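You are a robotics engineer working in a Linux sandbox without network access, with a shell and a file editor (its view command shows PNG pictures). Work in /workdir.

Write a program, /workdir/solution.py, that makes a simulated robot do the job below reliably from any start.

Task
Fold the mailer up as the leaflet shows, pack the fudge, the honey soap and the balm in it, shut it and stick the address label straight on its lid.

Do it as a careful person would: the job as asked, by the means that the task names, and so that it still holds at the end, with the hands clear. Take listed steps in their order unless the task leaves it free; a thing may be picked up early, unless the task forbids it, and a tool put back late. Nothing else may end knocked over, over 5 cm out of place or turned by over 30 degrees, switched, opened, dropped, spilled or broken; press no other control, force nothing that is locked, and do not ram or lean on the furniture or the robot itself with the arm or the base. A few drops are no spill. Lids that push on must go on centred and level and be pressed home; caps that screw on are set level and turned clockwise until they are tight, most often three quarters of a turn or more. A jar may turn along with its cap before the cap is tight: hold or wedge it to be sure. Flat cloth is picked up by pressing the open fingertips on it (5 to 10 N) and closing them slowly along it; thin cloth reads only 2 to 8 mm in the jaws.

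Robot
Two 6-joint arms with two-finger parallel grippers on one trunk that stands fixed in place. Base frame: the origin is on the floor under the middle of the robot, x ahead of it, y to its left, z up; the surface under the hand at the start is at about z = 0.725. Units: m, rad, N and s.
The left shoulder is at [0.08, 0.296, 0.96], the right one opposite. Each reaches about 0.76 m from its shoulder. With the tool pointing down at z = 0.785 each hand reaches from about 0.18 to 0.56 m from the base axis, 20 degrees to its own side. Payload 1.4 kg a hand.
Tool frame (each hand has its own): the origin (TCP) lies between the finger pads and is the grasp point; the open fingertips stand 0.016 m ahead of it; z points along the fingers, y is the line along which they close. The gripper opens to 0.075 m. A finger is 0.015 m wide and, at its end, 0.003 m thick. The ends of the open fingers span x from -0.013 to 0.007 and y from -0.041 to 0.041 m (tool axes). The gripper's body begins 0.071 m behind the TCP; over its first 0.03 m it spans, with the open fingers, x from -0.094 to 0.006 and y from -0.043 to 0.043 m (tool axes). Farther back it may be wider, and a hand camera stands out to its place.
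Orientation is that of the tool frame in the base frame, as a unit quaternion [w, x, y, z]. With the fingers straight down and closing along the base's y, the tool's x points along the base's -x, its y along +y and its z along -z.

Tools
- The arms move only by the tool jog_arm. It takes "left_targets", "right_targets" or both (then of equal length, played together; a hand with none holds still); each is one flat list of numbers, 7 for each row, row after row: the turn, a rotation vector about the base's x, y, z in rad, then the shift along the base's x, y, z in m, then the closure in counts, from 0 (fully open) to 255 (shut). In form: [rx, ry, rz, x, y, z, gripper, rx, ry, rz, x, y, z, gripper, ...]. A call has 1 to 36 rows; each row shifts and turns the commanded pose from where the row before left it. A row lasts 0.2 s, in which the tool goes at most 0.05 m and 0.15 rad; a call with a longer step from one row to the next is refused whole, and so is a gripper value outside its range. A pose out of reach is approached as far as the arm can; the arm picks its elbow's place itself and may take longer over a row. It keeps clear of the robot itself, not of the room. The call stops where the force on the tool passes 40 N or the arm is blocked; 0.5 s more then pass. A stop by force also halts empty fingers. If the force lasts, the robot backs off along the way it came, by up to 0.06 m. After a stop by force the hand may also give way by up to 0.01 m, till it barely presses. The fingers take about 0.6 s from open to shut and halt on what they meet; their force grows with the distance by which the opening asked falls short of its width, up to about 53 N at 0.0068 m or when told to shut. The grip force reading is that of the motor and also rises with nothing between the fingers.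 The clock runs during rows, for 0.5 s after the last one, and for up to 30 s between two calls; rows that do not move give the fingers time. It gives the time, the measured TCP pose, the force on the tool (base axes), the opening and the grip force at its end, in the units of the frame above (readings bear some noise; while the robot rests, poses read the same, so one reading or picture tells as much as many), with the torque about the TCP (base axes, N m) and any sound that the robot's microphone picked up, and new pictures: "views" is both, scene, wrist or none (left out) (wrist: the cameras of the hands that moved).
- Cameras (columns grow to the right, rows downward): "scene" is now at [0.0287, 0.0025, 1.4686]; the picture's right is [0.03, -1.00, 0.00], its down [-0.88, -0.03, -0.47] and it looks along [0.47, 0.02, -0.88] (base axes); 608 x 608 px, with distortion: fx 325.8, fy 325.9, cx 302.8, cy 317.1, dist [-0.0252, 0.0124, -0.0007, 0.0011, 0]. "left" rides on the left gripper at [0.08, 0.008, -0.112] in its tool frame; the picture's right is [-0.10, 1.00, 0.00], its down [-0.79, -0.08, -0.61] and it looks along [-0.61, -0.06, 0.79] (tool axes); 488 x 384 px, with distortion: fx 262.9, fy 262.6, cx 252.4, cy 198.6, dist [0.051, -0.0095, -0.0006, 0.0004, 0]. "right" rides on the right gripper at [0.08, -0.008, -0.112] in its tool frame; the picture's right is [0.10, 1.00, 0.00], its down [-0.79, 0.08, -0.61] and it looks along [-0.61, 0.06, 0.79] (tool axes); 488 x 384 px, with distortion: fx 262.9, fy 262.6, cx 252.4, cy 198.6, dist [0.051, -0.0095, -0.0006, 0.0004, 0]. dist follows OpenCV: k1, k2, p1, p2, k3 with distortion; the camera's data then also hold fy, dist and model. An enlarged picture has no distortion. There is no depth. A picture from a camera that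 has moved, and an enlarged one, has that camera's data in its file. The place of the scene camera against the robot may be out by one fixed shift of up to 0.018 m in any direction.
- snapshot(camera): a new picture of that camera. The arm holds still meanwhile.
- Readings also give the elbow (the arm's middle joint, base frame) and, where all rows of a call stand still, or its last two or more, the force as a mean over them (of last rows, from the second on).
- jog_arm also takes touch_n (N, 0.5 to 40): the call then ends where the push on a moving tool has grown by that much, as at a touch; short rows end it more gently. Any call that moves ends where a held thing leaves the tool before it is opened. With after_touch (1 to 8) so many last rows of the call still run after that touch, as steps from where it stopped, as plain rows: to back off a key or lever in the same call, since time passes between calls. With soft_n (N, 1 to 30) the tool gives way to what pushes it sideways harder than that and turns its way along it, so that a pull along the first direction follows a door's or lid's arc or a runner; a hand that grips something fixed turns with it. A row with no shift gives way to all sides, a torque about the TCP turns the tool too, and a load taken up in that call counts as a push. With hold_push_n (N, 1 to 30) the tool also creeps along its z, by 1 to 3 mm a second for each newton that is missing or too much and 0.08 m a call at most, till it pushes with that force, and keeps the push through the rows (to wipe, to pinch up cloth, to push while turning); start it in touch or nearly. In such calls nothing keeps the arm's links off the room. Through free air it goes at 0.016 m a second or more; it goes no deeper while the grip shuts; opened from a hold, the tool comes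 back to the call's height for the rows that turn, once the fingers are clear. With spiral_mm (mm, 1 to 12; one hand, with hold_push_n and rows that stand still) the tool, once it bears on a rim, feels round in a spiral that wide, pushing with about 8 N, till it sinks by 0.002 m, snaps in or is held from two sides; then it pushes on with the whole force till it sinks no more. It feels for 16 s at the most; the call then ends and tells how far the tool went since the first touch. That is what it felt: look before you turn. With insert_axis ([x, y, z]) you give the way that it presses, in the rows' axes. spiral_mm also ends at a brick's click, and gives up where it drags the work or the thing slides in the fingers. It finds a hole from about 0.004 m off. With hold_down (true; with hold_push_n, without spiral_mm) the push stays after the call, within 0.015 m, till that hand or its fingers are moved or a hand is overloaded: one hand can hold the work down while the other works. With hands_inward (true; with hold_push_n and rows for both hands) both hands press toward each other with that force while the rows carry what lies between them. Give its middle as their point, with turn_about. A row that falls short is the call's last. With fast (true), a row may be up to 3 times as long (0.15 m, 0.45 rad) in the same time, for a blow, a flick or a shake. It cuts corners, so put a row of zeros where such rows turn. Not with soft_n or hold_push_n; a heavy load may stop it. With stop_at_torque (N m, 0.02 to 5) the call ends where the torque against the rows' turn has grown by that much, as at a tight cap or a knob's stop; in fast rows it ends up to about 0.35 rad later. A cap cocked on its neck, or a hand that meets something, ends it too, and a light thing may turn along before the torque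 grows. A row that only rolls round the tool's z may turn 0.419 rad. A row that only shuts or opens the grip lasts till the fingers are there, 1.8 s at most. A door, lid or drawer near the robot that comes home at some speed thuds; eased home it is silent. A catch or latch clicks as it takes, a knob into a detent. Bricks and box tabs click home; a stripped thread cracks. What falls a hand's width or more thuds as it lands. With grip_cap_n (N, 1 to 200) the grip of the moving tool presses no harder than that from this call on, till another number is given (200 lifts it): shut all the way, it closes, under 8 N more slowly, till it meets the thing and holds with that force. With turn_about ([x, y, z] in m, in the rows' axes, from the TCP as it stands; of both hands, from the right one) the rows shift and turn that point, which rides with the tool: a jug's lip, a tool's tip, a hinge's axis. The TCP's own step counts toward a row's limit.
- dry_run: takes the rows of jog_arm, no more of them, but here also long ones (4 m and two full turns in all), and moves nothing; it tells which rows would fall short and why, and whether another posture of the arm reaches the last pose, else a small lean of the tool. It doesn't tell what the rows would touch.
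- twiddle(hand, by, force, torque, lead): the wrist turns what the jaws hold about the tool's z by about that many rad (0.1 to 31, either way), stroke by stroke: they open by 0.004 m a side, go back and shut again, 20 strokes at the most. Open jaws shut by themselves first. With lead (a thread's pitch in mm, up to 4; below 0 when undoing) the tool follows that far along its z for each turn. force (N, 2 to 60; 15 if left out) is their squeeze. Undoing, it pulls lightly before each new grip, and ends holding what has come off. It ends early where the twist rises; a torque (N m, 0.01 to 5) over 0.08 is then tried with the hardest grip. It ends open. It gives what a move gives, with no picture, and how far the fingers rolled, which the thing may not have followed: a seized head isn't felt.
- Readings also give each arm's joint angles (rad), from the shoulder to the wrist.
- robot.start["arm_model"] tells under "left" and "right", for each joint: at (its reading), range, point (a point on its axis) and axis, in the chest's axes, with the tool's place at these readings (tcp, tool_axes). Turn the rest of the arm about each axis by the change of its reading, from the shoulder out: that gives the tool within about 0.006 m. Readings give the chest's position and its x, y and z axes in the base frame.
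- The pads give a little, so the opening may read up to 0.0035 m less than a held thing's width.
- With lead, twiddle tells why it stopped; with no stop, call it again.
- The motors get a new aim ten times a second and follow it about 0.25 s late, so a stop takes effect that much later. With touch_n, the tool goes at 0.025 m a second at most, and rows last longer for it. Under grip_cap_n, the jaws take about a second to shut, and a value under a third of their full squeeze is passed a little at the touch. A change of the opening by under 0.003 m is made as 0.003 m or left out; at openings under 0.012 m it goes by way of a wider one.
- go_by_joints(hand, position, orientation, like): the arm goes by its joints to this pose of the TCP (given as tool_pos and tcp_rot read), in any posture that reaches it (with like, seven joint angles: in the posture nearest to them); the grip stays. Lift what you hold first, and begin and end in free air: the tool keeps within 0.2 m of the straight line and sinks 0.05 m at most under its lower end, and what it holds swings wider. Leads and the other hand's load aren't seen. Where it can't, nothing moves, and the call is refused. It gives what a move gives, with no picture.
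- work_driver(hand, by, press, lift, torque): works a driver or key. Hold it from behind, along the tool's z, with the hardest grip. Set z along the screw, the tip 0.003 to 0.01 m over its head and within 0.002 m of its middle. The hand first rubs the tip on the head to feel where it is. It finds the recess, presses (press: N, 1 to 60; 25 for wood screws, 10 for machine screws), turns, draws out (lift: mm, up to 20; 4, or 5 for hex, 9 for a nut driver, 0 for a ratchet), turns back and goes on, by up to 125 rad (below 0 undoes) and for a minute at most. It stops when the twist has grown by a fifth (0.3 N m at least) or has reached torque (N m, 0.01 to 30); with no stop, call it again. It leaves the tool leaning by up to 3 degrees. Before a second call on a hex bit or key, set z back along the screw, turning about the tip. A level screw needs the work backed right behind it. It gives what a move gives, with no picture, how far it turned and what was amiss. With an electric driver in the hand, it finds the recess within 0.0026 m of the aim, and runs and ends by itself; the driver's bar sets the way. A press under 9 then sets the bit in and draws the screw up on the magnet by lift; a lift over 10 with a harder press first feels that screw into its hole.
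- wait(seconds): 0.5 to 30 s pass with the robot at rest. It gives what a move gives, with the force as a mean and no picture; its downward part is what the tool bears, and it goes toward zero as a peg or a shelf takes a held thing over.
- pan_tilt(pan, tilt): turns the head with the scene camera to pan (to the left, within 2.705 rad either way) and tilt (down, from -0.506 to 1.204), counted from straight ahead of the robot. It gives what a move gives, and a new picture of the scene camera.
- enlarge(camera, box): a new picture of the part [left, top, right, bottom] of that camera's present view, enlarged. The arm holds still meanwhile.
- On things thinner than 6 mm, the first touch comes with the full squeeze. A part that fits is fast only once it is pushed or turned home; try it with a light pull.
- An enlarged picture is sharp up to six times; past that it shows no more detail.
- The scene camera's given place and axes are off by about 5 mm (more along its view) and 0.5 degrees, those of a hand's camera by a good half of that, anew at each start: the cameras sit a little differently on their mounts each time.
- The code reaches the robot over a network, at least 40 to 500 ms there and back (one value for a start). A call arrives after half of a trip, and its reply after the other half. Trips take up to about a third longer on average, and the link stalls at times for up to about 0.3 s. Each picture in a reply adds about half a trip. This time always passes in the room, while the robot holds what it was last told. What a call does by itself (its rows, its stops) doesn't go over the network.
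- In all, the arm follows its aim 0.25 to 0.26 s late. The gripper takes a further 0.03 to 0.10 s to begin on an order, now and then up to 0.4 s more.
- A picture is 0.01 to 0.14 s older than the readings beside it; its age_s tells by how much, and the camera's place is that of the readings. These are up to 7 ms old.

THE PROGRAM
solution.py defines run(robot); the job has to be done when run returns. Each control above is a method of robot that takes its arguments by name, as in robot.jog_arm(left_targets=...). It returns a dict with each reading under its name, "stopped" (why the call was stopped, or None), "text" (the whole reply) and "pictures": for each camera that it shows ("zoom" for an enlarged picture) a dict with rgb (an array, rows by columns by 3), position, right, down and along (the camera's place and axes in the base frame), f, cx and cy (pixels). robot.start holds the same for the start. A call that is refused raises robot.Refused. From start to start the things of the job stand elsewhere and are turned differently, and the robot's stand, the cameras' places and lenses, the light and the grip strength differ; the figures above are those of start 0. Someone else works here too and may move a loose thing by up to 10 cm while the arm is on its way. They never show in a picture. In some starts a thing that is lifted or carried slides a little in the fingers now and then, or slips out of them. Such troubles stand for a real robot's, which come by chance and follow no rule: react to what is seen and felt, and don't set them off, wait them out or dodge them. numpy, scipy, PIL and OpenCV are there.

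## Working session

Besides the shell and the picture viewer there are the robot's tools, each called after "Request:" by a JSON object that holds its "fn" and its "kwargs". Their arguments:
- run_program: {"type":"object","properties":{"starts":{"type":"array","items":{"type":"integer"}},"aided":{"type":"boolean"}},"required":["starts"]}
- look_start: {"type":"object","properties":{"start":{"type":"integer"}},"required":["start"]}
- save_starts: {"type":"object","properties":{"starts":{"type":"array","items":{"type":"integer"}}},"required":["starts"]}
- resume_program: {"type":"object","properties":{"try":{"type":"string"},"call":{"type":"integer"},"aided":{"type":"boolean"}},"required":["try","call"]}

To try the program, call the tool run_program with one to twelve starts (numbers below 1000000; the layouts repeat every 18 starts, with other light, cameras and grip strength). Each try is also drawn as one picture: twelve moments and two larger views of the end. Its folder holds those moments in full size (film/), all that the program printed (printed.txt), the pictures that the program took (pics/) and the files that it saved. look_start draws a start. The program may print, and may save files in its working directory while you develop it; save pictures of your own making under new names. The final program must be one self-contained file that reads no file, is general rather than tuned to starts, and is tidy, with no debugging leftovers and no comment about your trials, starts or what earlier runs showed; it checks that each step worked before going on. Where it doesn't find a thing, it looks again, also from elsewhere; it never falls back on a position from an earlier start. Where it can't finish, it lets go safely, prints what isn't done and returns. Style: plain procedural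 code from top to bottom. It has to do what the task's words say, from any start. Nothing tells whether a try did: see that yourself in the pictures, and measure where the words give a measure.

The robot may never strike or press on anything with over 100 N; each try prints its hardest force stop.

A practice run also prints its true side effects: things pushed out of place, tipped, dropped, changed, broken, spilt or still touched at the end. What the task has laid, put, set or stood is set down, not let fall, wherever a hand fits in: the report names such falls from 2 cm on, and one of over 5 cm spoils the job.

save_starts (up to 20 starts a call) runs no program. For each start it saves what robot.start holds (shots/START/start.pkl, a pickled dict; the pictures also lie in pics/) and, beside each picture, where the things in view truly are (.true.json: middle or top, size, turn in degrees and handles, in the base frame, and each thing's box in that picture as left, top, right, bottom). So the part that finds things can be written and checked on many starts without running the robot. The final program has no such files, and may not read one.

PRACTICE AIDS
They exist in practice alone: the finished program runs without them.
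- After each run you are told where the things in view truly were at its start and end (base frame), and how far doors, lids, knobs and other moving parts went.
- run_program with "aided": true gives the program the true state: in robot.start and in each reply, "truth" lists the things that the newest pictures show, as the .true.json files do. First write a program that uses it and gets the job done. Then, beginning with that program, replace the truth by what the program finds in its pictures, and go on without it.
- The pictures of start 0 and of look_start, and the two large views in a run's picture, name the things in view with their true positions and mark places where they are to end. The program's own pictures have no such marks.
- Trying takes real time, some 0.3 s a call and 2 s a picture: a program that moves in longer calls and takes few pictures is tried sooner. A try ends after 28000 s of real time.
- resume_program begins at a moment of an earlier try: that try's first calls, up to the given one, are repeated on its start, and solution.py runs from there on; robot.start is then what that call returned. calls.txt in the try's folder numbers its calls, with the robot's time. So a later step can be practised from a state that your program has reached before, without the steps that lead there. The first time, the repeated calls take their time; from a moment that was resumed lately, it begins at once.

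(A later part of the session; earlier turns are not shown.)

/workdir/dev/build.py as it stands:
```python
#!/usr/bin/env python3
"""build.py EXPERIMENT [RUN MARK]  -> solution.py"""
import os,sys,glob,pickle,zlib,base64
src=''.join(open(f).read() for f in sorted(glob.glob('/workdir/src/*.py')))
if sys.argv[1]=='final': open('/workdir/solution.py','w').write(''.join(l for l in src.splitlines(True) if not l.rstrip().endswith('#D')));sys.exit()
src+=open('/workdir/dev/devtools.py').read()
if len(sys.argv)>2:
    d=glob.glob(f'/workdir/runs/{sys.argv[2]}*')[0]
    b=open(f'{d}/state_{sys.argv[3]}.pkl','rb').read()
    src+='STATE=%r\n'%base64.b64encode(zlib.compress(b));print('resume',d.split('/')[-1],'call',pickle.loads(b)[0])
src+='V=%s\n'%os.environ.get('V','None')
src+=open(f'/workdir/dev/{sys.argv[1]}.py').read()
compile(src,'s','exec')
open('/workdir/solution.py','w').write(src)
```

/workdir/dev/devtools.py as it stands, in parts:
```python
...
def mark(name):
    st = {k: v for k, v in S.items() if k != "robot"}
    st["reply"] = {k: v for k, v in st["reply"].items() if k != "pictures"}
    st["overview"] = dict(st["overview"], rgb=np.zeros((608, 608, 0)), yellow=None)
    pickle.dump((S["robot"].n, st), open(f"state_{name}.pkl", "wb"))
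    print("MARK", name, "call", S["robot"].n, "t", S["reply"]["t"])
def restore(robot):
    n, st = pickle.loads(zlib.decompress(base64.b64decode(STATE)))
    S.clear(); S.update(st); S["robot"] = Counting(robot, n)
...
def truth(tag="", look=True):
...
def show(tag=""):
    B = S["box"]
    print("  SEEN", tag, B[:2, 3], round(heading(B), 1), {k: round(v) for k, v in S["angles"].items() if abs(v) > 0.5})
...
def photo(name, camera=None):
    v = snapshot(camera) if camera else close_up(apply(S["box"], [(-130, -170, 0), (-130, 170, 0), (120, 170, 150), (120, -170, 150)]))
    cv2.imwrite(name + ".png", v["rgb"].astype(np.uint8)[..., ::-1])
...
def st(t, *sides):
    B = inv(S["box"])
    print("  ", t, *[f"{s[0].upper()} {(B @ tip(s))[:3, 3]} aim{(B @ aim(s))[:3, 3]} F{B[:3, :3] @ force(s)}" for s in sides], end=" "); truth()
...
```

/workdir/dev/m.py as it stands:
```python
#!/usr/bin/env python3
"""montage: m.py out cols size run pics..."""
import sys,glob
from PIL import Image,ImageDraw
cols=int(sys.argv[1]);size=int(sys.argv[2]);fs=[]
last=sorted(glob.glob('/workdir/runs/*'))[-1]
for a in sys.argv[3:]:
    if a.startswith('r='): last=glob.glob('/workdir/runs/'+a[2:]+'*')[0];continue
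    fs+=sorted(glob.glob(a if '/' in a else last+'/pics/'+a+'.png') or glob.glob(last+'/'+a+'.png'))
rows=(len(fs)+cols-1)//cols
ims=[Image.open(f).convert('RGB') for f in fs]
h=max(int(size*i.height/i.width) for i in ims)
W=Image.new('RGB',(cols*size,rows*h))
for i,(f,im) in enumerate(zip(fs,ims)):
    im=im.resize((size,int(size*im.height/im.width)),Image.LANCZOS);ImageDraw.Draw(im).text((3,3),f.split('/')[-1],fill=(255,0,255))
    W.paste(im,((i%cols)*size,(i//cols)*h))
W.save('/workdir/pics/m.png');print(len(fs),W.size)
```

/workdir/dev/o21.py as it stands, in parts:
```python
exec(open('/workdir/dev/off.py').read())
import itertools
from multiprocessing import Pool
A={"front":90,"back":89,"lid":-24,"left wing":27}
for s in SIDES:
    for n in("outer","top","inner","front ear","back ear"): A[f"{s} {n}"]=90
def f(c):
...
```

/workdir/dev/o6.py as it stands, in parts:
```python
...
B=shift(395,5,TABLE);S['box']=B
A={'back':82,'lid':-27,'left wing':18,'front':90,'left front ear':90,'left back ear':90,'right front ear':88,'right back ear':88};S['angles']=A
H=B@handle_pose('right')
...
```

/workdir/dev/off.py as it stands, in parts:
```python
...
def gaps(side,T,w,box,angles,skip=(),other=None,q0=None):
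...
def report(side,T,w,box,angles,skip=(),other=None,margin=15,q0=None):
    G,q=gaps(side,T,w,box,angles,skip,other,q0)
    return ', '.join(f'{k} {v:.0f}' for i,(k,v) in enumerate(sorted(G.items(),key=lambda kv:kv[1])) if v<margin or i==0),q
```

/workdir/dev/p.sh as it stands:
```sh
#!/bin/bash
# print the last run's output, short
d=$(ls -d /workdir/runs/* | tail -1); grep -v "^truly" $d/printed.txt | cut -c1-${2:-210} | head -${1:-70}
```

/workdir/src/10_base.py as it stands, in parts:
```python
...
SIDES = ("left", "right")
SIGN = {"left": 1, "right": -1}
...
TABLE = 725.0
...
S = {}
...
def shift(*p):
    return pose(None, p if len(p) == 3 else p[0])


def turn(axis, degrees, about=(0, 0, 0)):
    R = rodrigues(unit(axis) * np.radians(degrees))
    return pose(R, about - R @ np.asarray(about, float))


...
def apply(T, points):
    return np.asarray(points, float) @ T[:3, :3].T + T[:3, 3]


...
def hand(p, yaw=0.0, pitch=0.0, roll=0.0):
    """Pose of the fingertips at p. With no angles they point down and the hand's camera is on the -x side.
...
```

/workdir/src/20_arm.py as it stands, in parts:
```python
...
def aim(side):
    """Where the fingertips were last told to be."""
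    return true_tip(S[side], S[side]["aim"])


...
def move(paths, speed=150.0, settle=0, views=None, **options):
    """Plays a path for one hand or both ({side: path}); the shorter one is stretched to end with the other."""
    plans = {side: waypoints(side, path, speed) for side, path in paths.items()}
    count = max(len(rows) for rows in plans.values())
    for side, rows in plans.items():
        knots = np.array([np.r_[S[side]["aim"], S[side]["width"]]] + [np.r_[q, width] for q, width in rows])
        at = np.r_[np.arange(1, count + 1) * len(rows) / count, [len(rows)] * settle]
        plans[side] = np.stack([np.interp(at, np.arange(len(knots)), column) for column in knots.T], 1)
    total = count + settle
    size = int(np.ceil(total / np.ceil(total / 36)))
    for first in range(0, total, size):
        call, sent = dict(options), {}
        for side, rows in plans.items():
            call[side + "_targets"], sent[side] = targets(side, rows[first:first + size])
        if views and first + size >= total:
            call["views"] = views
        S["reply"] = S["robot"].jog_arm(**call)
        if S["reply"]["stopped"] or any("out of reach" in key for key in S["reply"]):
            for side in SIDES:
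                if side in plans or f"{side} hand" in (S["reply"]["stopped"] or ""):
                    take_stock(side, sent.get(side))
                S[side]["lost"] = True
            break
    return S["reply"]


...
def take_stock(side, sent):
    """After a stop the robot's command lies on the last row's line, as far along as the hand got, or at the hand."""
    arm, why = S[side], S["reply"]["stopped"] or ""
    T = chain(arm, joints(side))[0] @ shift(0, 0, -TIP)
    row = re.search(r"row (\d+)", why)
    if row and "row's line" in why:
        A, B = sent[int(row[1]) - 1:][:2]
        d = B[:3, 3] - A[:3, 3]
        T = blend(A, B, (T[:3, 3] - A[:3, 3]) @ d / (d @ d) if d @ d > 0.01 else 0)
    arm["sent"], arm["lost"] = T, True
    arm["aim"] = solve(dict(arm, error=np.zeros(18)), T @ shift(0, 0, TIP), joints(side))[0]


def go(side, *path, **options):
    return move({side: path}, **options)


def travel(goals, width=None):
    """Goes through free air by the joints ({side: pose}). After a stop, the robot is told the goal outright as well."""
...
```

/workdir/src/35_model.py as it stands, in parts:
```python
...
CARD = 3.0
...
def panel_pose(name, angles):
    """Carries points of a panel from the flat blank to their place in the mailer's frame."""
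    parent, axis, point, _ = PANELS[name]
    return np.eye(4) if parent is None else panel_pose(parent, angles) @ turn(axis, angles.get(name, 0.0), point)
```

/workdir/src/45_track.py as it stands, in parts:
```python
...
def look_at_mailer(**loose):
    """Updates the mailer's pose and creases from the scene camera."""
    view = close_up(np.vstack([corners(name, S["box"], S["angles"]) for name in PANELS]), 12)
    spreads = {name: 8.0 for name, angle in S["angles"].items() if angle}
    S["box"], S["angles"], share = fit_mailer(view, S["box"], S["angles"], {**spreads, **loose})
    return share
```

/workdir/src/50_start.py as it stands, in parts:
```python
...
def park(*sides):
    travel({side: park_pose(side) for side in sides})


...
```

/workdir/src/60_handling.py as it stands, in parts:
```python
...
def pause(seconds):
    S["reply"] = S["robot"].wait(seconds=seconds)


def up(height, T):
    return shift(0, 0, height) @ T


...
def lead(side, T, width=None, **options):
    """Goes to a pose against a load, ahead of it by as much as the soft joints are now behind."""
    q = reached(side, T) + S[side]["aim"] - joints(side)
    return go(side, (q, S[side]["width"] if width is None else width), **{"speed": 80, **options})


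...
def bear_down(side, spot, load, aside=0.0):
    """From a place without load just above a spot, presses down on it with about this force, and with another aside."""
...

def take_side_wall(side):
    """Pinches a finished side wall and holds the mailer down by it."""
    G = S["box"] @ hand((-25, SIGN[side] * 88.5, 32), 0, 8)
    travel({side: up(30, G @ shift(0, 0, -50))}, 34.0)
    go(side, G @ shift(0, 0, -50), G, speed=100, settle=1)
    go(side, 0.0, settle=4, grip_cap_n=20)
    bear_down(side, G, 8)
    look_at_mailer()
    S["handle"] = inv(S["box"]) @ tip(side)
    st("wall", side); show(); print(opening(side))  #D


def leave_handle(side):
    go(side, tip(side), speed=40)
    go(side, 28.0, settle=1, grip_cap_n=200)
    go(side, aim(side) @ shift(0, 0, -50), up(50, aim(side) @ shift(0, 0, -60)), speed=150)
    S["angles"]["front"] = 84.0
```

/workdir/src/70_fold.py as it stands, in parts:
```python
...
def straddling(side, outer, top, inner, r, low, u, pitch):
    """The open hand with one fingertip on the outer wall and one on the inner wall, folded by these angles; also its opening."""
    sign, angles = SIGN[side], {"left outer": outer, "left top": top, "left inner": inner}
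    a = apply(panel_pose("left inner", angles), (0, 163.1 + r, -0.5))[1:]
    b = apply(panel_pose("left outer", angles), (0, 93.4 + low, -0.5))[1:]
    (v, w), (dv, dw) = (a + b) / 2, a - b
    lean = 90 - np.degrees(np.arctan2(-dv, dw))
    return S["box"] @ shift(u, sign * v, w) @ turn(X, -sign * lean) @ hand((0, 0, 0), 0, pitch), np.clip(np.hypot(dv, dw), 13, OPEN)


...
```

```bash
cd /workdir; python - <<'EOF'
p='src/60_handling.py'; s=open(p).read()
s=s.replace('def take_side_wall(side):','def take_side_wall(side, pitch=8):').replace('32), 0, 8)','32), 0, pitch)').replace("    bear_down(side, G, 8)\n    look_at_mailer()\n    S[\"handle\"]","    bear_down(side, G, 12)\n    look_at_mailer()\n    S[\"handle\"]")
open(p,'w').write(s)
EOF
cat > src/75_lid.py <<'EOF'


def across(p, pitch, side):
    """The hand at p with one finger ahead of the other, leaning towards the robot."""
    return S["box"] @ shift(p) @ turn(Y, -pitch) @ hand((0, 0, 0), SIGN[side] * -90)


def on_lid(name, point, **angles):
    return apply(panel_pose(name, {**S["angles"], **angles}), point)


def fold_tuck(side):
    """Pinches the tuck flap and bends it forward, then pushes it on past a right angle with one finger."""
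    def at(lid, tuck, r, w=CARD / 2):
        return on_lid("tuck", (228.6 + r, SIGN[side] * 35, w), lid=lid, tuck=tuck)

    def pushing(lid, tuck):
        return across(at(lid, tuck, 46, 0), 50, side) @ shift(0, -SIGN[side] * 20, 0)

    back, lid, tuck = (S["angles"].get(name, 0.0) for name in ("back", "lid", "tuck"))
    G = across(at(lid, tuck, 32), max(15.0, back + lid + tuck - 90), side)
    travel({side: G @ shift(0, 0, -60)}, 60.0)
    go(side, G, speed=100, settle=1)
    st("around", side)  #D
    go(side, 0.0, settle=3, grip_cap_n=200)
    st("pinched", side)  #D
    for lid, tuck in ((-26, 45), (-26, 65), (-28, 88)):
        lead(side, across(at(lid, tuck, 35), back + lid + tuck - 90, side))
        st(tuck, side)  #D
    go(side, (across(at(-26, 80, 35, -4), 50, side) @ shift(0, -SIGN[side] * 20, 0), 40.0), pushing(-22, 74), speed=60)
    st("open", side)  #D
    for tuck in (90, 104, 116, 124):
        lead(side, pushing(-20, tuck), settle=1)
        st(tuck, side)  #D
    pause(4)
    go(side, pushing(-20, 95), pushing(-20, 65), pushing(-20, 65) @ shift(0, 0, -60), speed=80)
    park(side)
    S["angles"].update(lid=-20.0, tuck=72.0)
    look_at_mailer(lid=15, tuck=15)
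    show(); truth()  #D


def fold_wing(side):
    """One finger pushes the wing round, the other ends behind the lid, and they squeeze it far over."""
    sign, rest = SIGN[side], S["angles"]["lid"]

    def funnel(v, n, width, give):
        lid = S["box"] @ panel_pose("lid", {**S["angles"], "lid": rest + give})
        T = lid @ shift(175, sign * v, CARD / 2 + n) @ turn(X, sign * 25) @ hand((0, 0, 0), 0, 0, -sign * 90)
        return T @ shift(0, -sign * width / 2, 0), float(width)

    travel({side: funnel(173, -3, 50, 0)[0]}, 50.0)
    go(side, funnel(128, -24, 50, 0), speed=100, settle=1)
    st("behind", side)  #D
    for state in ((122, 3, 50, 8), (116, 25, 50, 12), (102, 37, 50, 12), (84, 42, 50, 10), (65, 39, 47, 8), (53, 31, 42, 6), (44, 19, 34, 5)):
        lead(side, *funnel(*state), settle=1)
        st(state, side)  #D
    pause(4)
    go(side, funnel(53, 33, 48, 5), funnel(65, 42, 55, 5), funnel(90, 48, 55, 5), funnel(150, 70, 55, 5), speed=80)
    park(side)
    S["angles"][f"{side} wing"] = 90.0
    look_at_mailer(lid=15)
    show(); truth()  #D
EOF
cat > dev/o22.py <<'EOF'
exec(open('/workdir/dev/off.py').read())
A={"front":90,"back":89,"lid":-24,"left wing":27}
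for s in SIDES:
    for n in("outer","top","inner","front ear","back ear"): A[f"{s} {n}"]=90
S["angles"]=A
for x,y in((380,0),(430,12),(400,80)):
  S["box"]=box=shift(x,y,TABLE)
  H=(box@hand((-25,88.5,32),0,30),9)
  print(report("left",*H,box,A,("left outer","left inner","left top","left front ear","left back ear"))[0])
  for sd in SIDES:
    out=[]
    for pitch,l,t in((15,-24,0),(60,-28,88),(50,-20,124)):
        T=across(on_lid("tuck",(263,-35,1.5),lid=l,tuck=t),pitch,sd)
        out.append(report("right",T,40,box,dict(A,lid=l,tuck=t),("tuck",),H)[0])
    print(x,y,sd,out, T[:3,1])
T=box@turn(X,25)@hand((0,0,0),0,0,-90);print(T[:3,1],T[:3,2])
EOF
python dev/o22.py
```

```text
fA-front 8
380 0 left ['UNREACH -5', 'cam/motor 1, j6 4', 'UNREACH -9'] [0.6 0.  0.8]
380 0 right ['j4 10', 'wrist/fore -4', 'plate/motor -7'] [-0.6  0.  -0.8]
fA-front 8
430 12 left ['j6 1', 'cam/motor 1, j6 6', 'cam/motor -2, j6 1'] [0.6 0.  0.8]
430 12 right ['UNREACH -24', 'plate/motor -4', 'plate/motor -7'] [-0.6  0.  -0.8]
fA-front 8
400 80 left ['UNREACH -22', 'UNREACH -8', 'UNREACH -26'] [0.6 0.  0.8]
400 80 right ['UNREACH -43', 'wrist/fore -6', 'wrist/fore -7'] [-0.6  0.  -0.8]
[ 0.   0.4 -0.9] [ 0.  -0.9 -0.4]
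```

```bash
cd /workdir; sed -i 's/return T @ shift(0, -sign \* width \/ 2, 0), float(width)/return T @ shift(0, sign * width \/ 2, 0), float(width)/' src/75_lid.py
cat > dev/o22.py <<'EOF'
exec(open('/workdir/dev/off.py').read())
A={"front":90,"back":89,"lid":-24,"left wing":27}
for s in SIDES:
    for n in("outer","top","inner","front ear","back ear"): A[f"{s} {n}"]=90
S["angles"]=A
for yaw in (90,-90):
 for sw in (15,30,45):
  res=[]
  for x,y in((380,-30),(380,50),(430,12),(420,80),(400,120)):
    S["box"]=box=shift(x,y,TABLE)
    H=(box@hand((-25,88.5,32),0,30),9);worst=(99,'')
    for pitch,l,t in((15,-24,0),(60,-28,88),(50,-20,124)):
        T=box@shift(on_lid("tuck",(263,-40,1.5),lid=l,tuck=t))@turn(Y,-pitch)@turn(X,sw)@hand((0,0,0),yaw)
        G,q=gaps("right",T,40,box,dict(A,lid=l,tuck=t),("tuck",),H);k=min(G,key=G.get)
        worst=min(worst,(round(G[k]),f'{k}@{t}'))
    res.append(worst)
  print(yaw,sw,res)
EOF
python dev/o22.py
```

```text
90 15 [(12, 'plate/motor@124'), (12, 'plate/motor@124'), (12, 'plate/motor@124'), (-25, 'UNREACH@0'), (-27, 'UNREACH@0')]
90 30 [(22, 'fA-lid@124'), (22, 'fA-lid@124'), (22, 'fA-lid@124'), (22, 'fA-lid@124'), (22, 'fA-lid@124')]
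90 45 [(20, 'fA-lid@124'), (20, 'fA-lid@124'), (20, 'fA-lid@124'), (20, 'fA-lid@124'), (20, 'fA-lid@124')]
-90 15 [(9, 'j6@0'), (-4, 'UNREACH@0'), (6, 'j6@0'), (-6, 'UNREACH@0'), (-19, 'UNREACH@0')]
-90 30 [(13, 'j6@0'), (3, 'j6@0'), (9, 'j6@0'), (2, 'j6@0'), (-12, 'UNREACH@0')]
-90 45 [(15, 'j6@0'), (4, 'j6@0'), (11, 'j6@0'), (2, 'j6@0'), (-13, 'UNREACH@0')]
```

```bash
cd /workdir; sed -i 's/@ shift(p) @ turn(Y, -pitch) @ hand((0, 0, 0), SIGN\[side\] \* -90)/@ shift(p) @ turn(Y, -pitch) @ turn(X, -SIGN[side] * 33) @ hand((0, 0, 0), SIGN[side] * -90)/' src/75_lid.py
cat > dev/y4.py <<'EOF'
def run(robot):
    restore(robot)
    take_side_wall("left", 30)
    fold_tuck("right"); mark("tuck")
    fold_wing("right"); mark("rwing")
    leave_handle("left"); park("left")
    take_side_wall("right", 30)
    fold_wing("left")
    leave_handle("right"); park("right"); look_at_mailer(); show(); truth(); mark("wings")
    photo("done")
EOF
sed -i 's/    S\["angles"\]\["front"\] = 84.0/    S["angles"]["front"] = 86.0/' src/60_handling.py
python dev/build.py y4 077 rside
```

```text
resume 077_start0 call 405
```

Request:
{"fn": "resume_program", "kwargs": {"try": "077_start0", "call": 405, "aided": true}}

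```text
start 0: the program crashed; ended at 696 s after 74 calls; force stops 3, the hardest at 46 N; side effects: gift front is still touched; gift right side is still touched; picture: runs/078_start0/film.png
truly, at the start (base frame, m): mailer middle [0.406, -0.031, 0.726], turned -90.0 degrees; fudge middle [0.55, 0.192, 0.734], turned 158.0 degrees; mailer inside top [0.41, -0.031, 0.728], turned -90.0 degrees; honey soap middle [0.38, 0.367, 0.734], turned -55.0 degrees; balm middle [0.502, 0.295, 0.734], turned 175.0 degrees; address label middle [0.464, -0.336, 0.8], turned -123.0 degrees; mailer left inner wall middle [0.405, 0.164, 0.726], turned to 0.0 degrees (shut 90.0, open 0.0); mailer left wall top middle [0.405, 0.129, 0.726], turned to 0.0 degrees (shut 90.0, open 0.0); mailer left outer wall middle [0.406, 0.094, 0.726], turned to -0.0 degrees (shut 90.0, open 0.0); label feeder middle [0.498, -0.358, 0.762], turned -123.0 degrees; mailer left front ear middle [0.319, 0.084, 0.726], turned to -0.0 degrees (shut 90.0, open 0.0); mailer left back ear middle [0.492, 0.085, 0.726], turned to 0.0 degrees (shut 90.0, open 0.0); mailer left lid wing middle [0.58, 0.075, 0.726], turned to 0.0 degrees (shut 90.0, open 0.0); mailer front wall middle [0.318, -0.031, 0.726], turned to 0.0 degrees (shut 90.0, open 0.0); mailer right inner wall middle [0.406, -0.225, 0.726], turned to 0.0 degrees (shut 90.0, open 0.0); mailer back wall middle [0.494, -0.03, 0.726], turned to -0.0 degrees (shut 90.0, open 0.0)
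truly, at the end (base frame, m): mailer middle [0.481, 0.029, 0.726], turned -92.0 degrees; fudge middle [0.449, 0.441, 0.734], turned -120.0 degrees; mailer inside top [0.485, 0.029, 0.728], turned -92.0 degrees; honey soap middle [0.38, 0.367, 0.734], turned -55.0 degrees; balm middle [0.502, 0.295, 0.734], turned 175.0 degrees; address label middle [0.464, -0.336, 0.8], turned -123.0 degrees; mailer right front ear middle [0.447, -0.059, 0.756], turned to 91.1 degrees (shut 90.0, open 0.0); mailer left wall top middle [0.484, 0.119, 0.79], turned to 85.2 degrees (shut 90.0, open 0.0); mailer right wall top middle [0.478, -0.06, 0.789], turned to 92.0 degrees (shut 90.0, open 0.0); mailer left lid wing middle [0.551, 0.129, 0.845], turned to 26.9 degrees (shut 90.0, open 0.0); mailer right outer wall middle [0.478, -0.064, 0.758], turned to 90.4 degrees (shut 90.0, open 0.0); mailer left outer wall middle [0.484, 0.123, 0.758], turned to 89.6 degrees (shut 90.0, open 0.0); mailer front wall middle [0.425, 0.031, 0.758], turned to 91.2 degrees (shut 90.0, open 0.0); mailer left inner wall middle [0.484, 0.115, 0.759], turned to 94.1 degrees (shut 90.0, open 0.0); mailer left front ear middle [0.453, 0.12, 0.756], turned to 89.5 degrees (shut 90.0, open 0.0); mailer right back ear middle [0.509, -0.061, 0.756], turned to 91.0 degrees (shut 90.0, open 0.0)
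truly, parts that move: mailer left inner wall turns from 90 (shut) to 0 (open) degrees: 0 at the start, 0 to 94.1 on the way, 94.1 at the end; mailer left wall top turns from 90 (shut) to 0 (open) degrees: 0 at the start, 0 to 88.6 on the way, 85.2 at the end; mailer left outer wall turns from 90 (shut) to 0 (open) degrees: -0 at the start, -0 to 90.4 on the way, 89.6 at the end; mailer left front ear turns from 90 (shut) to 0 (open) degrees: -0 at the start, -0 to 90 on the way, 89.5 at the end; mailer left back ear turns from 90 (shut) to 0 (open) degrees: 0 at the start, 0 to 0 on the way, 0 at the end; mailer left lid wing turns from 90 (shut) to 0 (open) degrees: 0 at the start, 0 to 26.9 on the way, 26.9 at the end; mailer front wall turns from 90 (shut) to 0 (open) degrees: 0 at the start, 0 to 91.2 on the way, 91.2 at the end; mailer right inner wall turns from 90 (shut) to 0 (open) degrees: 0 at the start, 0 to 109.4 on the way, 87.3 at the end
0.5 -71.7 123.5] aim[ 46.1 -72.9 129.7] F[-1.5 -2.3  0.6] T 451  box[415, 22, 727],-87,0 F=90 Lfe=90 Li=93 Lo=90 Lt=87 Rbe=90 Ri=87 Rw=26 Ro=90 Rt=92
   (53, 31, 42, 6) R [ 56.3 -62.  121.7] aim[ 54.  -63.1 127.7] F[ 0.2 -3.4  1.3] T 453  box[414, 21, 727],-87,0 F=90 Lfe=90 Li=93 Lo=90 Lt=87 L=-16 Rbe=90 Ri=87 Rw=22 Rt=92
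   (44, 19, 34, 5) R [ 65.2 -48.9 119.2] aim[ 65.1 -52.3 125. ] F[-1.4 -1.6  1.7] T 455  box[414, 20, 726],-87,0 F=90 Lfe=90 Li=94 Lo=90 Lt=87 L=-17 Rbe=90 Rw=22 Rt=92 T=79
  SEEN  [432.7  12.8] 1.5 {'left wing': 32, 'back': 91, 'lid': -21, 'front': 95, 'right front ear': 88, 'right back ear': 92, 'left front ear': 88, 'left back ear': 92, 'left outer': 97, 'left top': 88, 'left inner': 90, 'right outer': 90, 'right top': 90, 'right inner': 90, 'tuck': 69, 'right wing': 89}
T 461  box[412, 14, 727],-88,0 B=91 F=90 Lfe=90 Li=94 Lw=27 Lo=90 Lt=87 L=-20 Rfe=90 Ri=87
MARK rwing call 461 t 656.0
   wall R [  0.4 -68.1  49.1] aim[-39.  -94.2  19.6] F[-9.5 -5.5 35.8] T 474  box[480, 29, 726],-92,0 B=90 F=91 Lfe=90 L=-22 Rbe=91 Rfe=91 Ri=87 Rw=16 Ro=90 Rt=92
  SEEN  [432.7  12.8] 1.5 {'left wing': 32, 'back': 91, 'lid': -21, 'front': 86, 'right front ear': 88, 'right back ear': 92, 'left front ear': 88, 'left back ear': 92, 'left outer': 97, 'left top': 88, 'left inner': 90, 'right outer': 90, 'right top': 90, 'right inner': 90, 'tuck': 69, 'right wing': 89}
31.0
   behind L [118.4 139.3 102.9] aim[118.1 138.6 101.2] F[-1.9 -0.5  2.3] T 477  box[481, 29, 726],-92,0 F=91 Li=94 Lw=27 Lo=90 Lt=85 Rbe=91 Rfe=91 Ri=87 Ro=90 Rt=92
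   (122, 3, 50, 8) L [ 84.2 131.3 111.8] aim[ 85.1 131.9 113.9] F[ 0.7 -0.1 -1.9] T 479  box[481, 29, 726],-92,0 F=91 Lfe=90 Li=94 Lw=27 Lo=90 Lt=85 Rfe=91 Ri=87 Ro=90 Rt=92
Traceback (most recent call last):
  File "solution.py", line 1188, in run
    fold_wing("left")
    ~~~~~~~~~^^^^^^^^
  File "solution.py", line 1092, in fold_wing
    lead(side, *funnel(*state), settle=1)
    ~~~~^^^^^^^^^^^^^^^^^^^^^^^^^^^^^^^^^
  File "solution.py", line 717, in lead
    q = reached(side, T) + S[side]["aim"] - joints(side)
        ~~~~~~~^^^^^^^^^
  File "solution.py", line 711, in reached
    raise Failed(f"the {side} hand cannot reach {np.round(T[:3, 3])}")
<run_path>.Failed: the left hand cannot reach [490. 141. 845.]
```

```bash
cd /workdir; dev/p.sh 60 300 | sed -E 's/ (Lbe|Lfe|Rbe|Rfe|Li|Lo|Lt|Ri|Ro|Rt|F|B)=[0-9]+//g; s/, .(right front|left front|left back|right back) ear.: [0-9]+//g; s/, .(left|right) (outer|top|inner).: [0-9]+//g' | cut -c1-170
```

```text
   wall L [-26.1  90.8  31.9] aim[-39.5  98.1  23.5] F[-1.1  0.8 11.1] T 411  box[410, 12, 726],-89,0 Lw=27 L=-24
  SEEN  [430.7  10.4] 1.4 {'left wing': 31, 'back': 90, 'lid': -25, 'front': 91}
9.1
   around R [114.5 -34.8 193.3] aim[115.7 -35.  192.5] F[-1.4 -0.5  0.1] T 414  box[410, 12, 726],-89,0 Lw=27 L=-24 T=-1
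   pinched R [111.1 -33.4 193.1] aim[115.7 -35.  192.5] F[-4.6 -2.7  1.2] T 416  box[411, 12, 726],-88,0 Lw=27 L=-29 T=40
   45 R [ 97.9 -34.1 197.6] aim[ 96.9 -36.5 195.6] F[4.3 3.2 2.7] T 418  box[411, 12, 726],-88,0 Lw=27 L=-24 T=42
   65 R [ 85.1 -34.5 193.5] aim[ 80.9 -37.7 187.8] F[3.5 2.7 2.4] T 420  box[411, 12, 726],-88,0 Lw=27 L=-23 T=62
   88 R [ 76.9 -35.1 182.7] aim[ 73.6 -38.1 172.3] F[-0.6  0.8  3.6] T 422  box[411, 12, 726],-88,0 Lw=27 L=-24 T=85
   open R [ 52.  -34.  184.4] aim[ 48.7 -35.  179.8] F[ 2.6  0.8 -1. ] T 424  box[411, 12, 726],-88,0 Lw=27 L=-15 T=57
   90 R [ 42.8 -33.1 178.2] aim[ 34.5 -36.2 164.3] F[ 2.3 -0.1  2.4] T 426  box[411, 12, 726],-88,0 Lw=27 L=-14 T=66
   104 R [ 40.6 -32.8 167.2] aim[ 26.2 -38.5 144.4] F[ 0.4 -2.1  6.9] T 428  box[411, 12, 726],-88,0 Lw=27 L=-16 T=85
   116 R [ 35.4 -34.  150.4] aim[ 19.5 -41.2 126.2] F[ 0.4 -0.7  6.1] T 430  box[411, 12, 726],-88,0 Lw=27 L=-14 T=117
   124 R [ 36.  -34.4 143. ] aim[ 19.4 -42.4 118. ] F[-0.8 -1.3  6. ] T 432  box[411, 12, 726],-88,0 Lw=27 L=-13 T=133
  SEEN  [432.2  10.4] 1.7 {'left wing': 32, 'back': 91, 'lid': -22, 'front': 92, 'tuck': 69}
T 437  box[411, 12, 726],-88,0 Lw=27 L=-22
MARK tuck call 437 t 625.3
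   [stop] 438 stopped in row 15 (right hand): the force on the tool passed its limit at 42 N (the readings are from after the stop); the commanded pose is now the m
   [stop] 439 stopped (right hand): the force on the tool passed its limit at 40 N (the readings are from after the stop); the commanded pose is now the measured on
   behind R [ 156.8 -220.6  121.8] aim[ 118.9 -138.6   99.5] F[-5.7 -7.7 14. ] T 441  box[411, 11, 727],-88,0 Lw=27 L=-22
   [stop] 442 stopped in row 4 (right hand): the force on the tool passed its limit at 46 N (the readings are from after the stop); the commanded pose is now the me
   (122, 3, 50, 8) R [ 146.2 -213.9  137.3] aim[ 146.2 -213.9  137.3] F[-6.9 -6.8 16.5] T 443  box[411, 11, 727],-88,0 Lw=27 L=-22
   (116, 25, 50, 12) R [  58.8 -123.   111.8] aim[  61.7 -126.6  119.7] F[-1.5  0.4  3.4] T 445  box[411, 11, 727],-88,0
   (102, 37, 50, 12) R [  51.  -114.2  120.8] aim[  52.6 -116.   129.7] F[ 1.2 -0.6  1.2] T 447  box[411, 11, 728],-88,1 Rw=6
   (84, 42, 50, 10) R [ 53.1 -98.5 125.1] aim[ 48.7 -96.3 131.8] F[ 2.4 -5.1 -2.1] T 449  box[415, 16, 729],-86,1 Rw=13
   (65, 39, 47, 8) R [ 50.5 -71.7 123.5] aim[ 46.1 -72.9 129.7] F[-1.5 -2.3  0.6] T 451  box[415, 22, 727],-87,0 Rw=26
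   (53, 31, 42, 6) R [ 56.3 -62.  121.7] aim[ 54.  -63.1 127.7] F[ 0.2 -3.4  1.3] T 453  box[414, 21, 727],-87,0 L=-16 Rw=22
   (44, 19, 34, 5) R [ 65.2 -48.9 119.2] aim[ 65.1 -52.3 125. ] F[-1.4 -1.6  1.7] T 455  box[414, 20, 726],-87,0 L=-17 Rw=22 T=79
  SEEN  [432.7  12.8] 1.5 {'left wing': 32, 'back': 91, 'lid': -21, 'front': 95, 'tuck': 69, 'right wing'
T 461  box[412, 14, 727],-88,0 Lw=27 L=-20
MARK rwing call 461 t 656.0
   wall R [  0.4 -68.1  49.1] aim[-39.  -94.2  19.6] F[-9.5 -5.5 35.8] T 474  box[480, 29, 726],-92,0 L=-22 Rw=16
  SEEN  [432.7  12.8] 1.5 {'left wing': 32, 'back': 91, 'lid': -21, 'front': 86, 'tuck': 69, 'right wing'
31.0
   behind L [118.4 139.3 102.9] aim[118.1 138.6 101.2] F[-1.9 -0.5  2.3] T 477  box[481, 29, 726],-92,0 Lw=27
   (122, 3, 50, 8) L [ 84.2 131.3 111.8] aim[ 85.1 131.9 113.9] F[ 0.7 -0.1 -1.9] T 479  box[481, 29, 726],-92,0 Lw=27
Traceback (most recent call last):
  File "solution.py", line 1188, in run
    fold_wing("left")
    ~~~~~~~~~^^^^^^^^
  File "solution.py", line 1092, in fold_wing
    lead(side, *funnel(*state), settle=1)
    ~~~~^^^^^^^^^^^^^^^^^^^^^^^^^^^^^^^^^
  File "solution.py", line 717, in lead
    q = reached(side, T) + S[side]["aim"] - joints(side)
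        ~~~~~~~^^^^^^^^^
  File "solution.py", line 711, in reached
    raise Failed(f"the {side} hand cannot reach {np.round(T[:3, 3])}")
<run_path>.Failed: the left hand cannot reach [490. 141. 845.]
```

```bash
cd /workdir; ls runs/078_start0/film runs/078_start0/pics | tr '\n' ' '; sed -n 458,476p runs/078_start0/calls.txt | tr '\n' ';'; grep -n "stop\]\|SHORT" runs/078_start0/printed.txt | cut -c1-150; python dev/m.py 3 420 'runs/078_start0/film/0[6-9]*' 'runs/078_start0/film/1*'
```

```text
runs/078_start0/film: 00_530s.png 01_558s.png 02_558s.png 03_588s.png 04_588s.png 05_621s.png 06_621s.png 07_655s.png 08_655s.png 09_693s.png 10_693s.png 11_696s.png  runs/078_start0/pics: 459_zoom.json 459_zoom.png 465_zoom.json 465_zoom.png 466_zoom.json 466_zoom.png 469_zoom.json 469_zoom.png 471_zoom.json 471_zoom.png 473_zoom.json 473_zoom.png 475_zoom.json 475_zoom.png 477_zoom.json 477_zoom.png 479_zoom.json 479_zoom.png 481_zoom.json 481_zoom.png 483_zoom.json 483_zoom.png 485_zoom.json 485_zoom.png 487_zoom.json 487_zoom.png 492_zoom.json 492_zoom.png 493_zoom.json 493_zoom.png 497_zoom.json 497_zoom.png 499_zoom.json 499_zoom.png 501_zoom.json 501_zoom.png 503_zoom.json 503_zoom.png 505_zoom.json 505_zoom.png 507_zoom.json 507_zoom.png 509_zoom.json 509_zoom.png 511_zoom.json 511_zoom.png 517_zoom.json 517_zoom.png 518_zoom.json 518_zoom.png 530_zoom.json 530_zoom.png 531_zoom.json 531_zoom.png 535_zoom.json 535_zoom.png 537_zoom.json 537_zoom.png 458 655.1 s jog_arm;459 656.0 s go_by_joints;460 656.2 s enlarge;461 656.8 s enlarge;462 658.2 s jog_arm;463 659.8 s jog_arm;464 661.3 s jog_arm;465 664.3 s jog_arm;466 665.2 s go_by_joints;467 669.0 s jog_arm;468 670.9 s jog_arm;469 683.0 s jog_arm;470 684.7 s jog_arm;471 686.5 s jog_arm;472 687.8 s jog_arm;473 687.9 s enlarge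;474 688.6 s enlarge;475 692.7 s jog_arm;476 694.1 s jog_arm;17:   [stop] 438 stopped in row 15 (right hand): the force on the tool passed its limit at 42 N (the readings are from after the stop); the commanded 
18:   [stop] 439 stopped (right hand): the force on the tool passed its limit at 40 N (the readings are from after the stop); the commanded pose is no
20:   [stop] 442 stopped in row 4 (right hand): the force on the tool passed its limit at 46 N (the readings are from after the stop); the commanded p
6 (1260, 524)
```

View /workdir/pics/m.png

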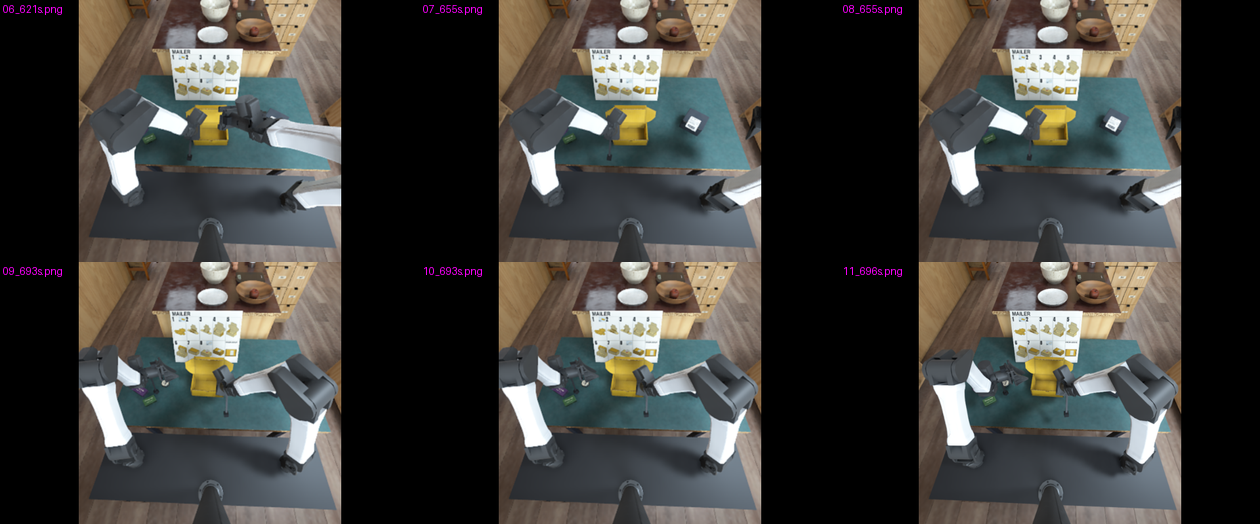

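```bash
cd /workdir; cat > dev/z1.py <<'EOF'
def run(robot):
    restore(robot)
    st("start", "left", "right"); print(S["reply"]["right_joint angles"], S["right"]["aim"])
    leave_handle("left"); st("left off", "left"); park("left"); st("parked", "left", "right")
    side = "right"
    G = S["box"] @ hand((-25, SIGN[side] * 88.5, 32), 0, 30)
    travel({side: up(30, G @ shift(0, 0, -50))}, 34.0); st("pre", side); print(S["reply"]["right_joint angles"], np.round(S["right"]["aim"], 2).tolist()); photo("a")
    go(side, G @ shift(0, 0, -50), speed=100, settle=1); st("pre2", side); photo("b")
    go(side, G @ shift(0, 0, -25), speed=100, settle=1); st("half", side); photo("c")
    go(side, G, speed=100, settle=1); st("G", side); photo("d")
EOF
python dev/build.py z1 078 rwing
cat > dev/q.sh <<'EOF'
#!/bin/bash
# last run's output without the tray's creases
/workdir/dev/p.sh ${1:-60} 420 | sed -E 's/ (Lbe|Lfe|Rbe|Rfe|Li|Lo|Lt|Ri|Ro|Rt|F|B)=(8[5-9]|9[0-5])//g; s/, .(right front|left front|left back|right back) ear.: [0-9]+//g; s/, .(left|right) (outer|top|inner).: [0-9]+//g' | cut -c1-${2:-190}
EOF
chmod +x dev/q.sh
```

```text
resume 078_start0 call 461
```

Request:
{"fn": "resume_program", "kwargs": {"try": "078_start0", "call": 461, "aided": true}}

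```text
start 0: the program ran to its end; ended at 676 s after 20 calls; force stops 3, the hardest at 46 N; side effects: gift front is still touched; gift right side is still touched; picture: runs/079_start0/film.png
truly, at the start (base frame, m): mailer middle [0.406, -0.031, 0.726], turned -90.0 degrees; fudge middle [0.55, 0.192, 0.734], turned 158.0 degrees; mailer inside top [0.41, -0.031, 0.728], turned -90.0 degrees; honey soap middle [0.38, 0.367, 0.734], turned -55.0 degrees; balm middle [0.502, 0.295, 0.734], turned 175.0 degrees; address label middle [0.464, -0.336, 0.8], turned -123.0 degrees; mailer left inner wall middle [0.405, 0.164, 0.726], turned to 0.0 degrees (shut 90.0, open 0.0); mailer left wall top middle [0.405, 0.129, 0.726], turned to 0.0 degrees (shut 90.0, open 0.0); mailer left outer wall middle [0.406, 0.094, 0.726], turned to -0.0 degrees (shut 90.0, open 0.0); label feeder middle [0.498, -0.358, 0.762], turned -123.0 degrees; mailer left front ear middle [0.319, 0.084, 0.726], turned to -0.0 degrees (shut 90.0, open 0.0); mailer left back ear middle [0.492, 0.085, 0.726], turned to 0.0 degrees (shut 90.0, open 0.0); mailer left lid wing middle [0.58, 0.075, 0.726], turned to 0.0 degrees (shut 90.0, open 0.0); mailer front wall middle [0.318, -0.031, 0.726], turned to 0.0 degrees (shut 90.0, open 0.0); mailer right inner wall middle [0.406, -0.225, 0.726], turned to 0.0 degrees (shut 90.0, open 0.0); mailer back wall middle [0.494, -0.03, 0.726], turned to -0.0 degrees (shut 90.0, open 0.0)
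truly, at the end (base frame, m): mailer middle [0.478, 0.027, 0.726], turned -92.0 degrees; fudge middle [0.449, 0.441, 0.734], turned -120.0 degrees; mailer inside top [0.482, 0.027, 0.728], turned -92.0 degrees; honey soap middle [0.38, 0.367, 0.734], turned -55.0 degrees; balm middle [0.502, 0.295, 0.734], turned 175.0 degrees; address label middle [0.464, -0.336, 0.8], turned -123.0 degrees; mailer right front ear middle [0.444, -0.061, 0.756], turned to 89.5 degrees (shut 90.0, open 0.0); mailer right wall top middle [0.475, -0.063, 0.789], turned to 92.2 degrees (shut 90.0, open 0.0); mailer right outer wall middle [0.474, -0.066, 0.758], turned to 89.8 degrees (shut 90.0, open 0.0); mailer front wall middle [0.423, 0.03, 0.758], turned to 91.2 degrees (shut 90.0, open 0.0); mailer right lid wing middle [0.544, -0.08, 0.843], turned to 15.7 degrees (shut 90.0, open 0.0); mailer back wall middle [0.535, 0.025, 0.758], turned to 90.6 degrees (shut 90.0, open 0.0); mailer lid middle [0.554, 0.024, 0.841], turned to -21.9 degrees (shut 90.0, open 0.0); mailer left wall top middle [0.482, 0.118, 0.79], turned to 85.1 degrees (shut 90.0, open 0.0); mailer left inner wall middle [0.482, 0.114, 0.759], turned to 94.2 degrees (shut 90.0, open 0.0); mailer left outer wall middle [0.482, 0.121, 0.758], turned to 89.6 degrees (shut 90.0, open 0.0)
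truly, parts that move: mailer left inner wall turns from 90 (shut) to 0 (open) degrees: 0 at the start, 0 to 94.2 on the way, 94.2 at the end; mailer left wall top turns from 90 (shut) to 0 (open) degrees: 0 at the start, 0 to 87.4 on the way, 85.1 at the end; mailer left outer wall turns from 90 (shut) to 0 (open) degrees: -0 at the start, -0 to 90.4 on the way, 89.6 at the end; mailer left front ear turns from 90 (shut) to 0 (open) degrees: -0 at the start, -0 to -0 on the way, -0 at the end; mailer left back ear turns from 90 (shut) to 0 (open) degrees: 0 at the start, 0 to 0 on the way, 0 at the end; mailer left lid wing turns from 90 (shut) to 0 (open) degrees: 0 at the start, 0 to 26.9 on the way, 26.9 at the end; mailer front wall turns from 90 (shut) to 0 (open) degrees: 0 at the start, 0 to 91.2 on the way, 91.2 at the end; mailer right inner wall turns from 90 (shut) to 0 (open) degrees: 0 at the start, 0 to 87.2 on the way, 87.2 at the end
   start L [-25.8  89.7  32.8] aim[-41.3  95.8  23.5] F[ 0.1 -0.  -0.3] R [-145.1 -489.4  255. ] aim[-145.8 -489.1  255. ] F[-4.1  2.1 -1.8] T 462  box[412, 14, 727],-88,0 B=91 F=90 Li=94 Lw=27 Lo=90 Lt=87 L=-20 Ri=87 Ro=90 Rt=92
[-0.634, 0.202, 0.0, 1.546, 1.384, 1.593, -0.312] [-0.6  0.2  1.5  1.4  1.6 -0.3]
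   left off L [-40.9  81.5 141.6] aim[-56.1  89.3 134.6] F[-0.8  1.1 -1.8] T 466  box[426, 7, 726],-87,0 B=91 F=90 Li=94 Lw=27 Lo=90 Lt=85 L=-22 Ri=87 Rt=92 T=79
   parked L [-118.8  470.5  255.3] aim[-120.2  470.6  255. ] F[1.3 0.4 1.9] R [-145.1 -489.4  254.5] aim[-145.8 -489.1  255. ] F[-1.8  1.  -1.1] T 469  box[426, 7, 726],-87,0 Lw=27
   pre R [-50.1 -87.8 104.1] aim[-50.  -88.5 105.3] F[-1.2 -1.9  0.3] T 471  box[426, 7, 726],-87,0 B=91 F=90 Li=94 Lt=85 L=-22 Ri=87 Rw=16 Ro=90 Rt=92 T=79
[0.744, 0.279, 0.0, 2.093, 0.339, 1.906, 0.621] [0.74, 0.27, 2.1, 0.34, 1.91, 0.63]
   pre2 R [-51.2 -88.2  74.7] aim[-50.  -88.5  75.3] F[-0.5 -2.3  1.3] T 474  box[426, 7, 726],-87,0 B=91 F=90 Li=94 Lt=85 L=-22 Ri=87 Rw=16 Ro=90 Rt=92 T=79
   half R [-32.  -83.4  60.6] aim[-37.5 -88.5  53.7] F[-7.6 -3.6 15. ] T 477  box[438, 12, 726],-88,0 B=91 F=91 Li=94 Lo=90 Lt=85 L=-22 Ri=87 Rw=16 Ro=90 Rt=92
   G R [  0.7 -67.6  52.5] aim[-25.  -88.5  32. ] F[-6.9 -4.  24.7] T 480  box[478, 27, 726],-92,0 B=91 F=91 Li=94 Lo=90 Lt=85 L=-22 Ri=87 Rw=16 Ro=90 Rt=92
```

```bash
cd /workdir; python - <<'EOF'
p='src/20_arm.py'; s=open(p).read()
s=s.replace('''                if side in plans or f"{side} hand" in (S["reply"]["stopped"] or ""):
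                    take_stock(side, sent.get(side))
                S[side]["lost"] = True
''','''                if side in plans or S["reply"]["stopped"]:
                    take_stock(side, sent.get(side))
''')
s=s.replace('''    if row and "row's line" in why:''','''    if sent and row and "row's line" in why:''')
open(p,'w').write(s)
p='src/75_lid.py'; s=open(p).read()
a=s.index('    def funnel('); b=s.index('    park(side)\n    S["angles"][f"{side} wing"]')
s=s[:a]+'''    def funnel(v, n, width, give, above):
        lid = S["box"] @ panel_pose("lid", {**S["angles"], "lid": rest + give})
        T = lid @ shift(173, sign * v, CARD / 2 + n) @ turn(X, sign * 25) @ hand((0, 0, 0), -sign * above, 0, -sign * 90)
        return T @ shift(0, sign * width / 2, 0), float(width)

    behind = funnel(128, -24, 50, 0, 38)[0]
    travel({side: up(40, behind @ shift(0, 0, -50))}, 50.0)
    go(side, behind @ shift(0, 0, -50), behind, speed=100, settle=1)
    st("behind", side)  #D
    for state in ((122, 3, 50, 8, 38), (116, 25, 50, 12, 35), (102, 37, 50, 12, 30), (84, 42, 50, 10, 20), (65, 39, 47, 8, 12),
                  (53, 31, 42, 6, 6), (44, 19, 34, 5, 6)):
        lead(side, *funnel(*state), settle=1)
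        st(state, side)  #D
    pause(4)
    go(side, funnel(53, 33, 48, 5, 6), funnel(65, 42, 55, 5, 12), funnel(90, 48, 55, 5, 25), funnel(120, 60, 55, 5, 38), speed=80)
    go(side, up(40, aim(side) @ shift(0, 0, -40)))
'''+s[b:]
open(p,'w').write(s)
p='src/60_handling.py'; s=open(p).read()
s=s.replace('''    S["angles"]["front"] = 86.0''','''    S["angles"]["front"] = 86.0
    park(side)
    look_at_mailer()''')
open(p,'w').write(s)
EOF
cat > dev/y4.py <<'EOF'
def run(robot):
    restore(robot)
    fold_wing("right"); mark("rwing")
    leave_handle("left")
    take_side_wall("right", 30)
    fold_wing("left")
    leave_handle("right"); show(); truth(); mark("wings")
    photo("done")
EOF
python dev/build.py y4 078 tuck
```

```text
resume 078_start0 call 437
```

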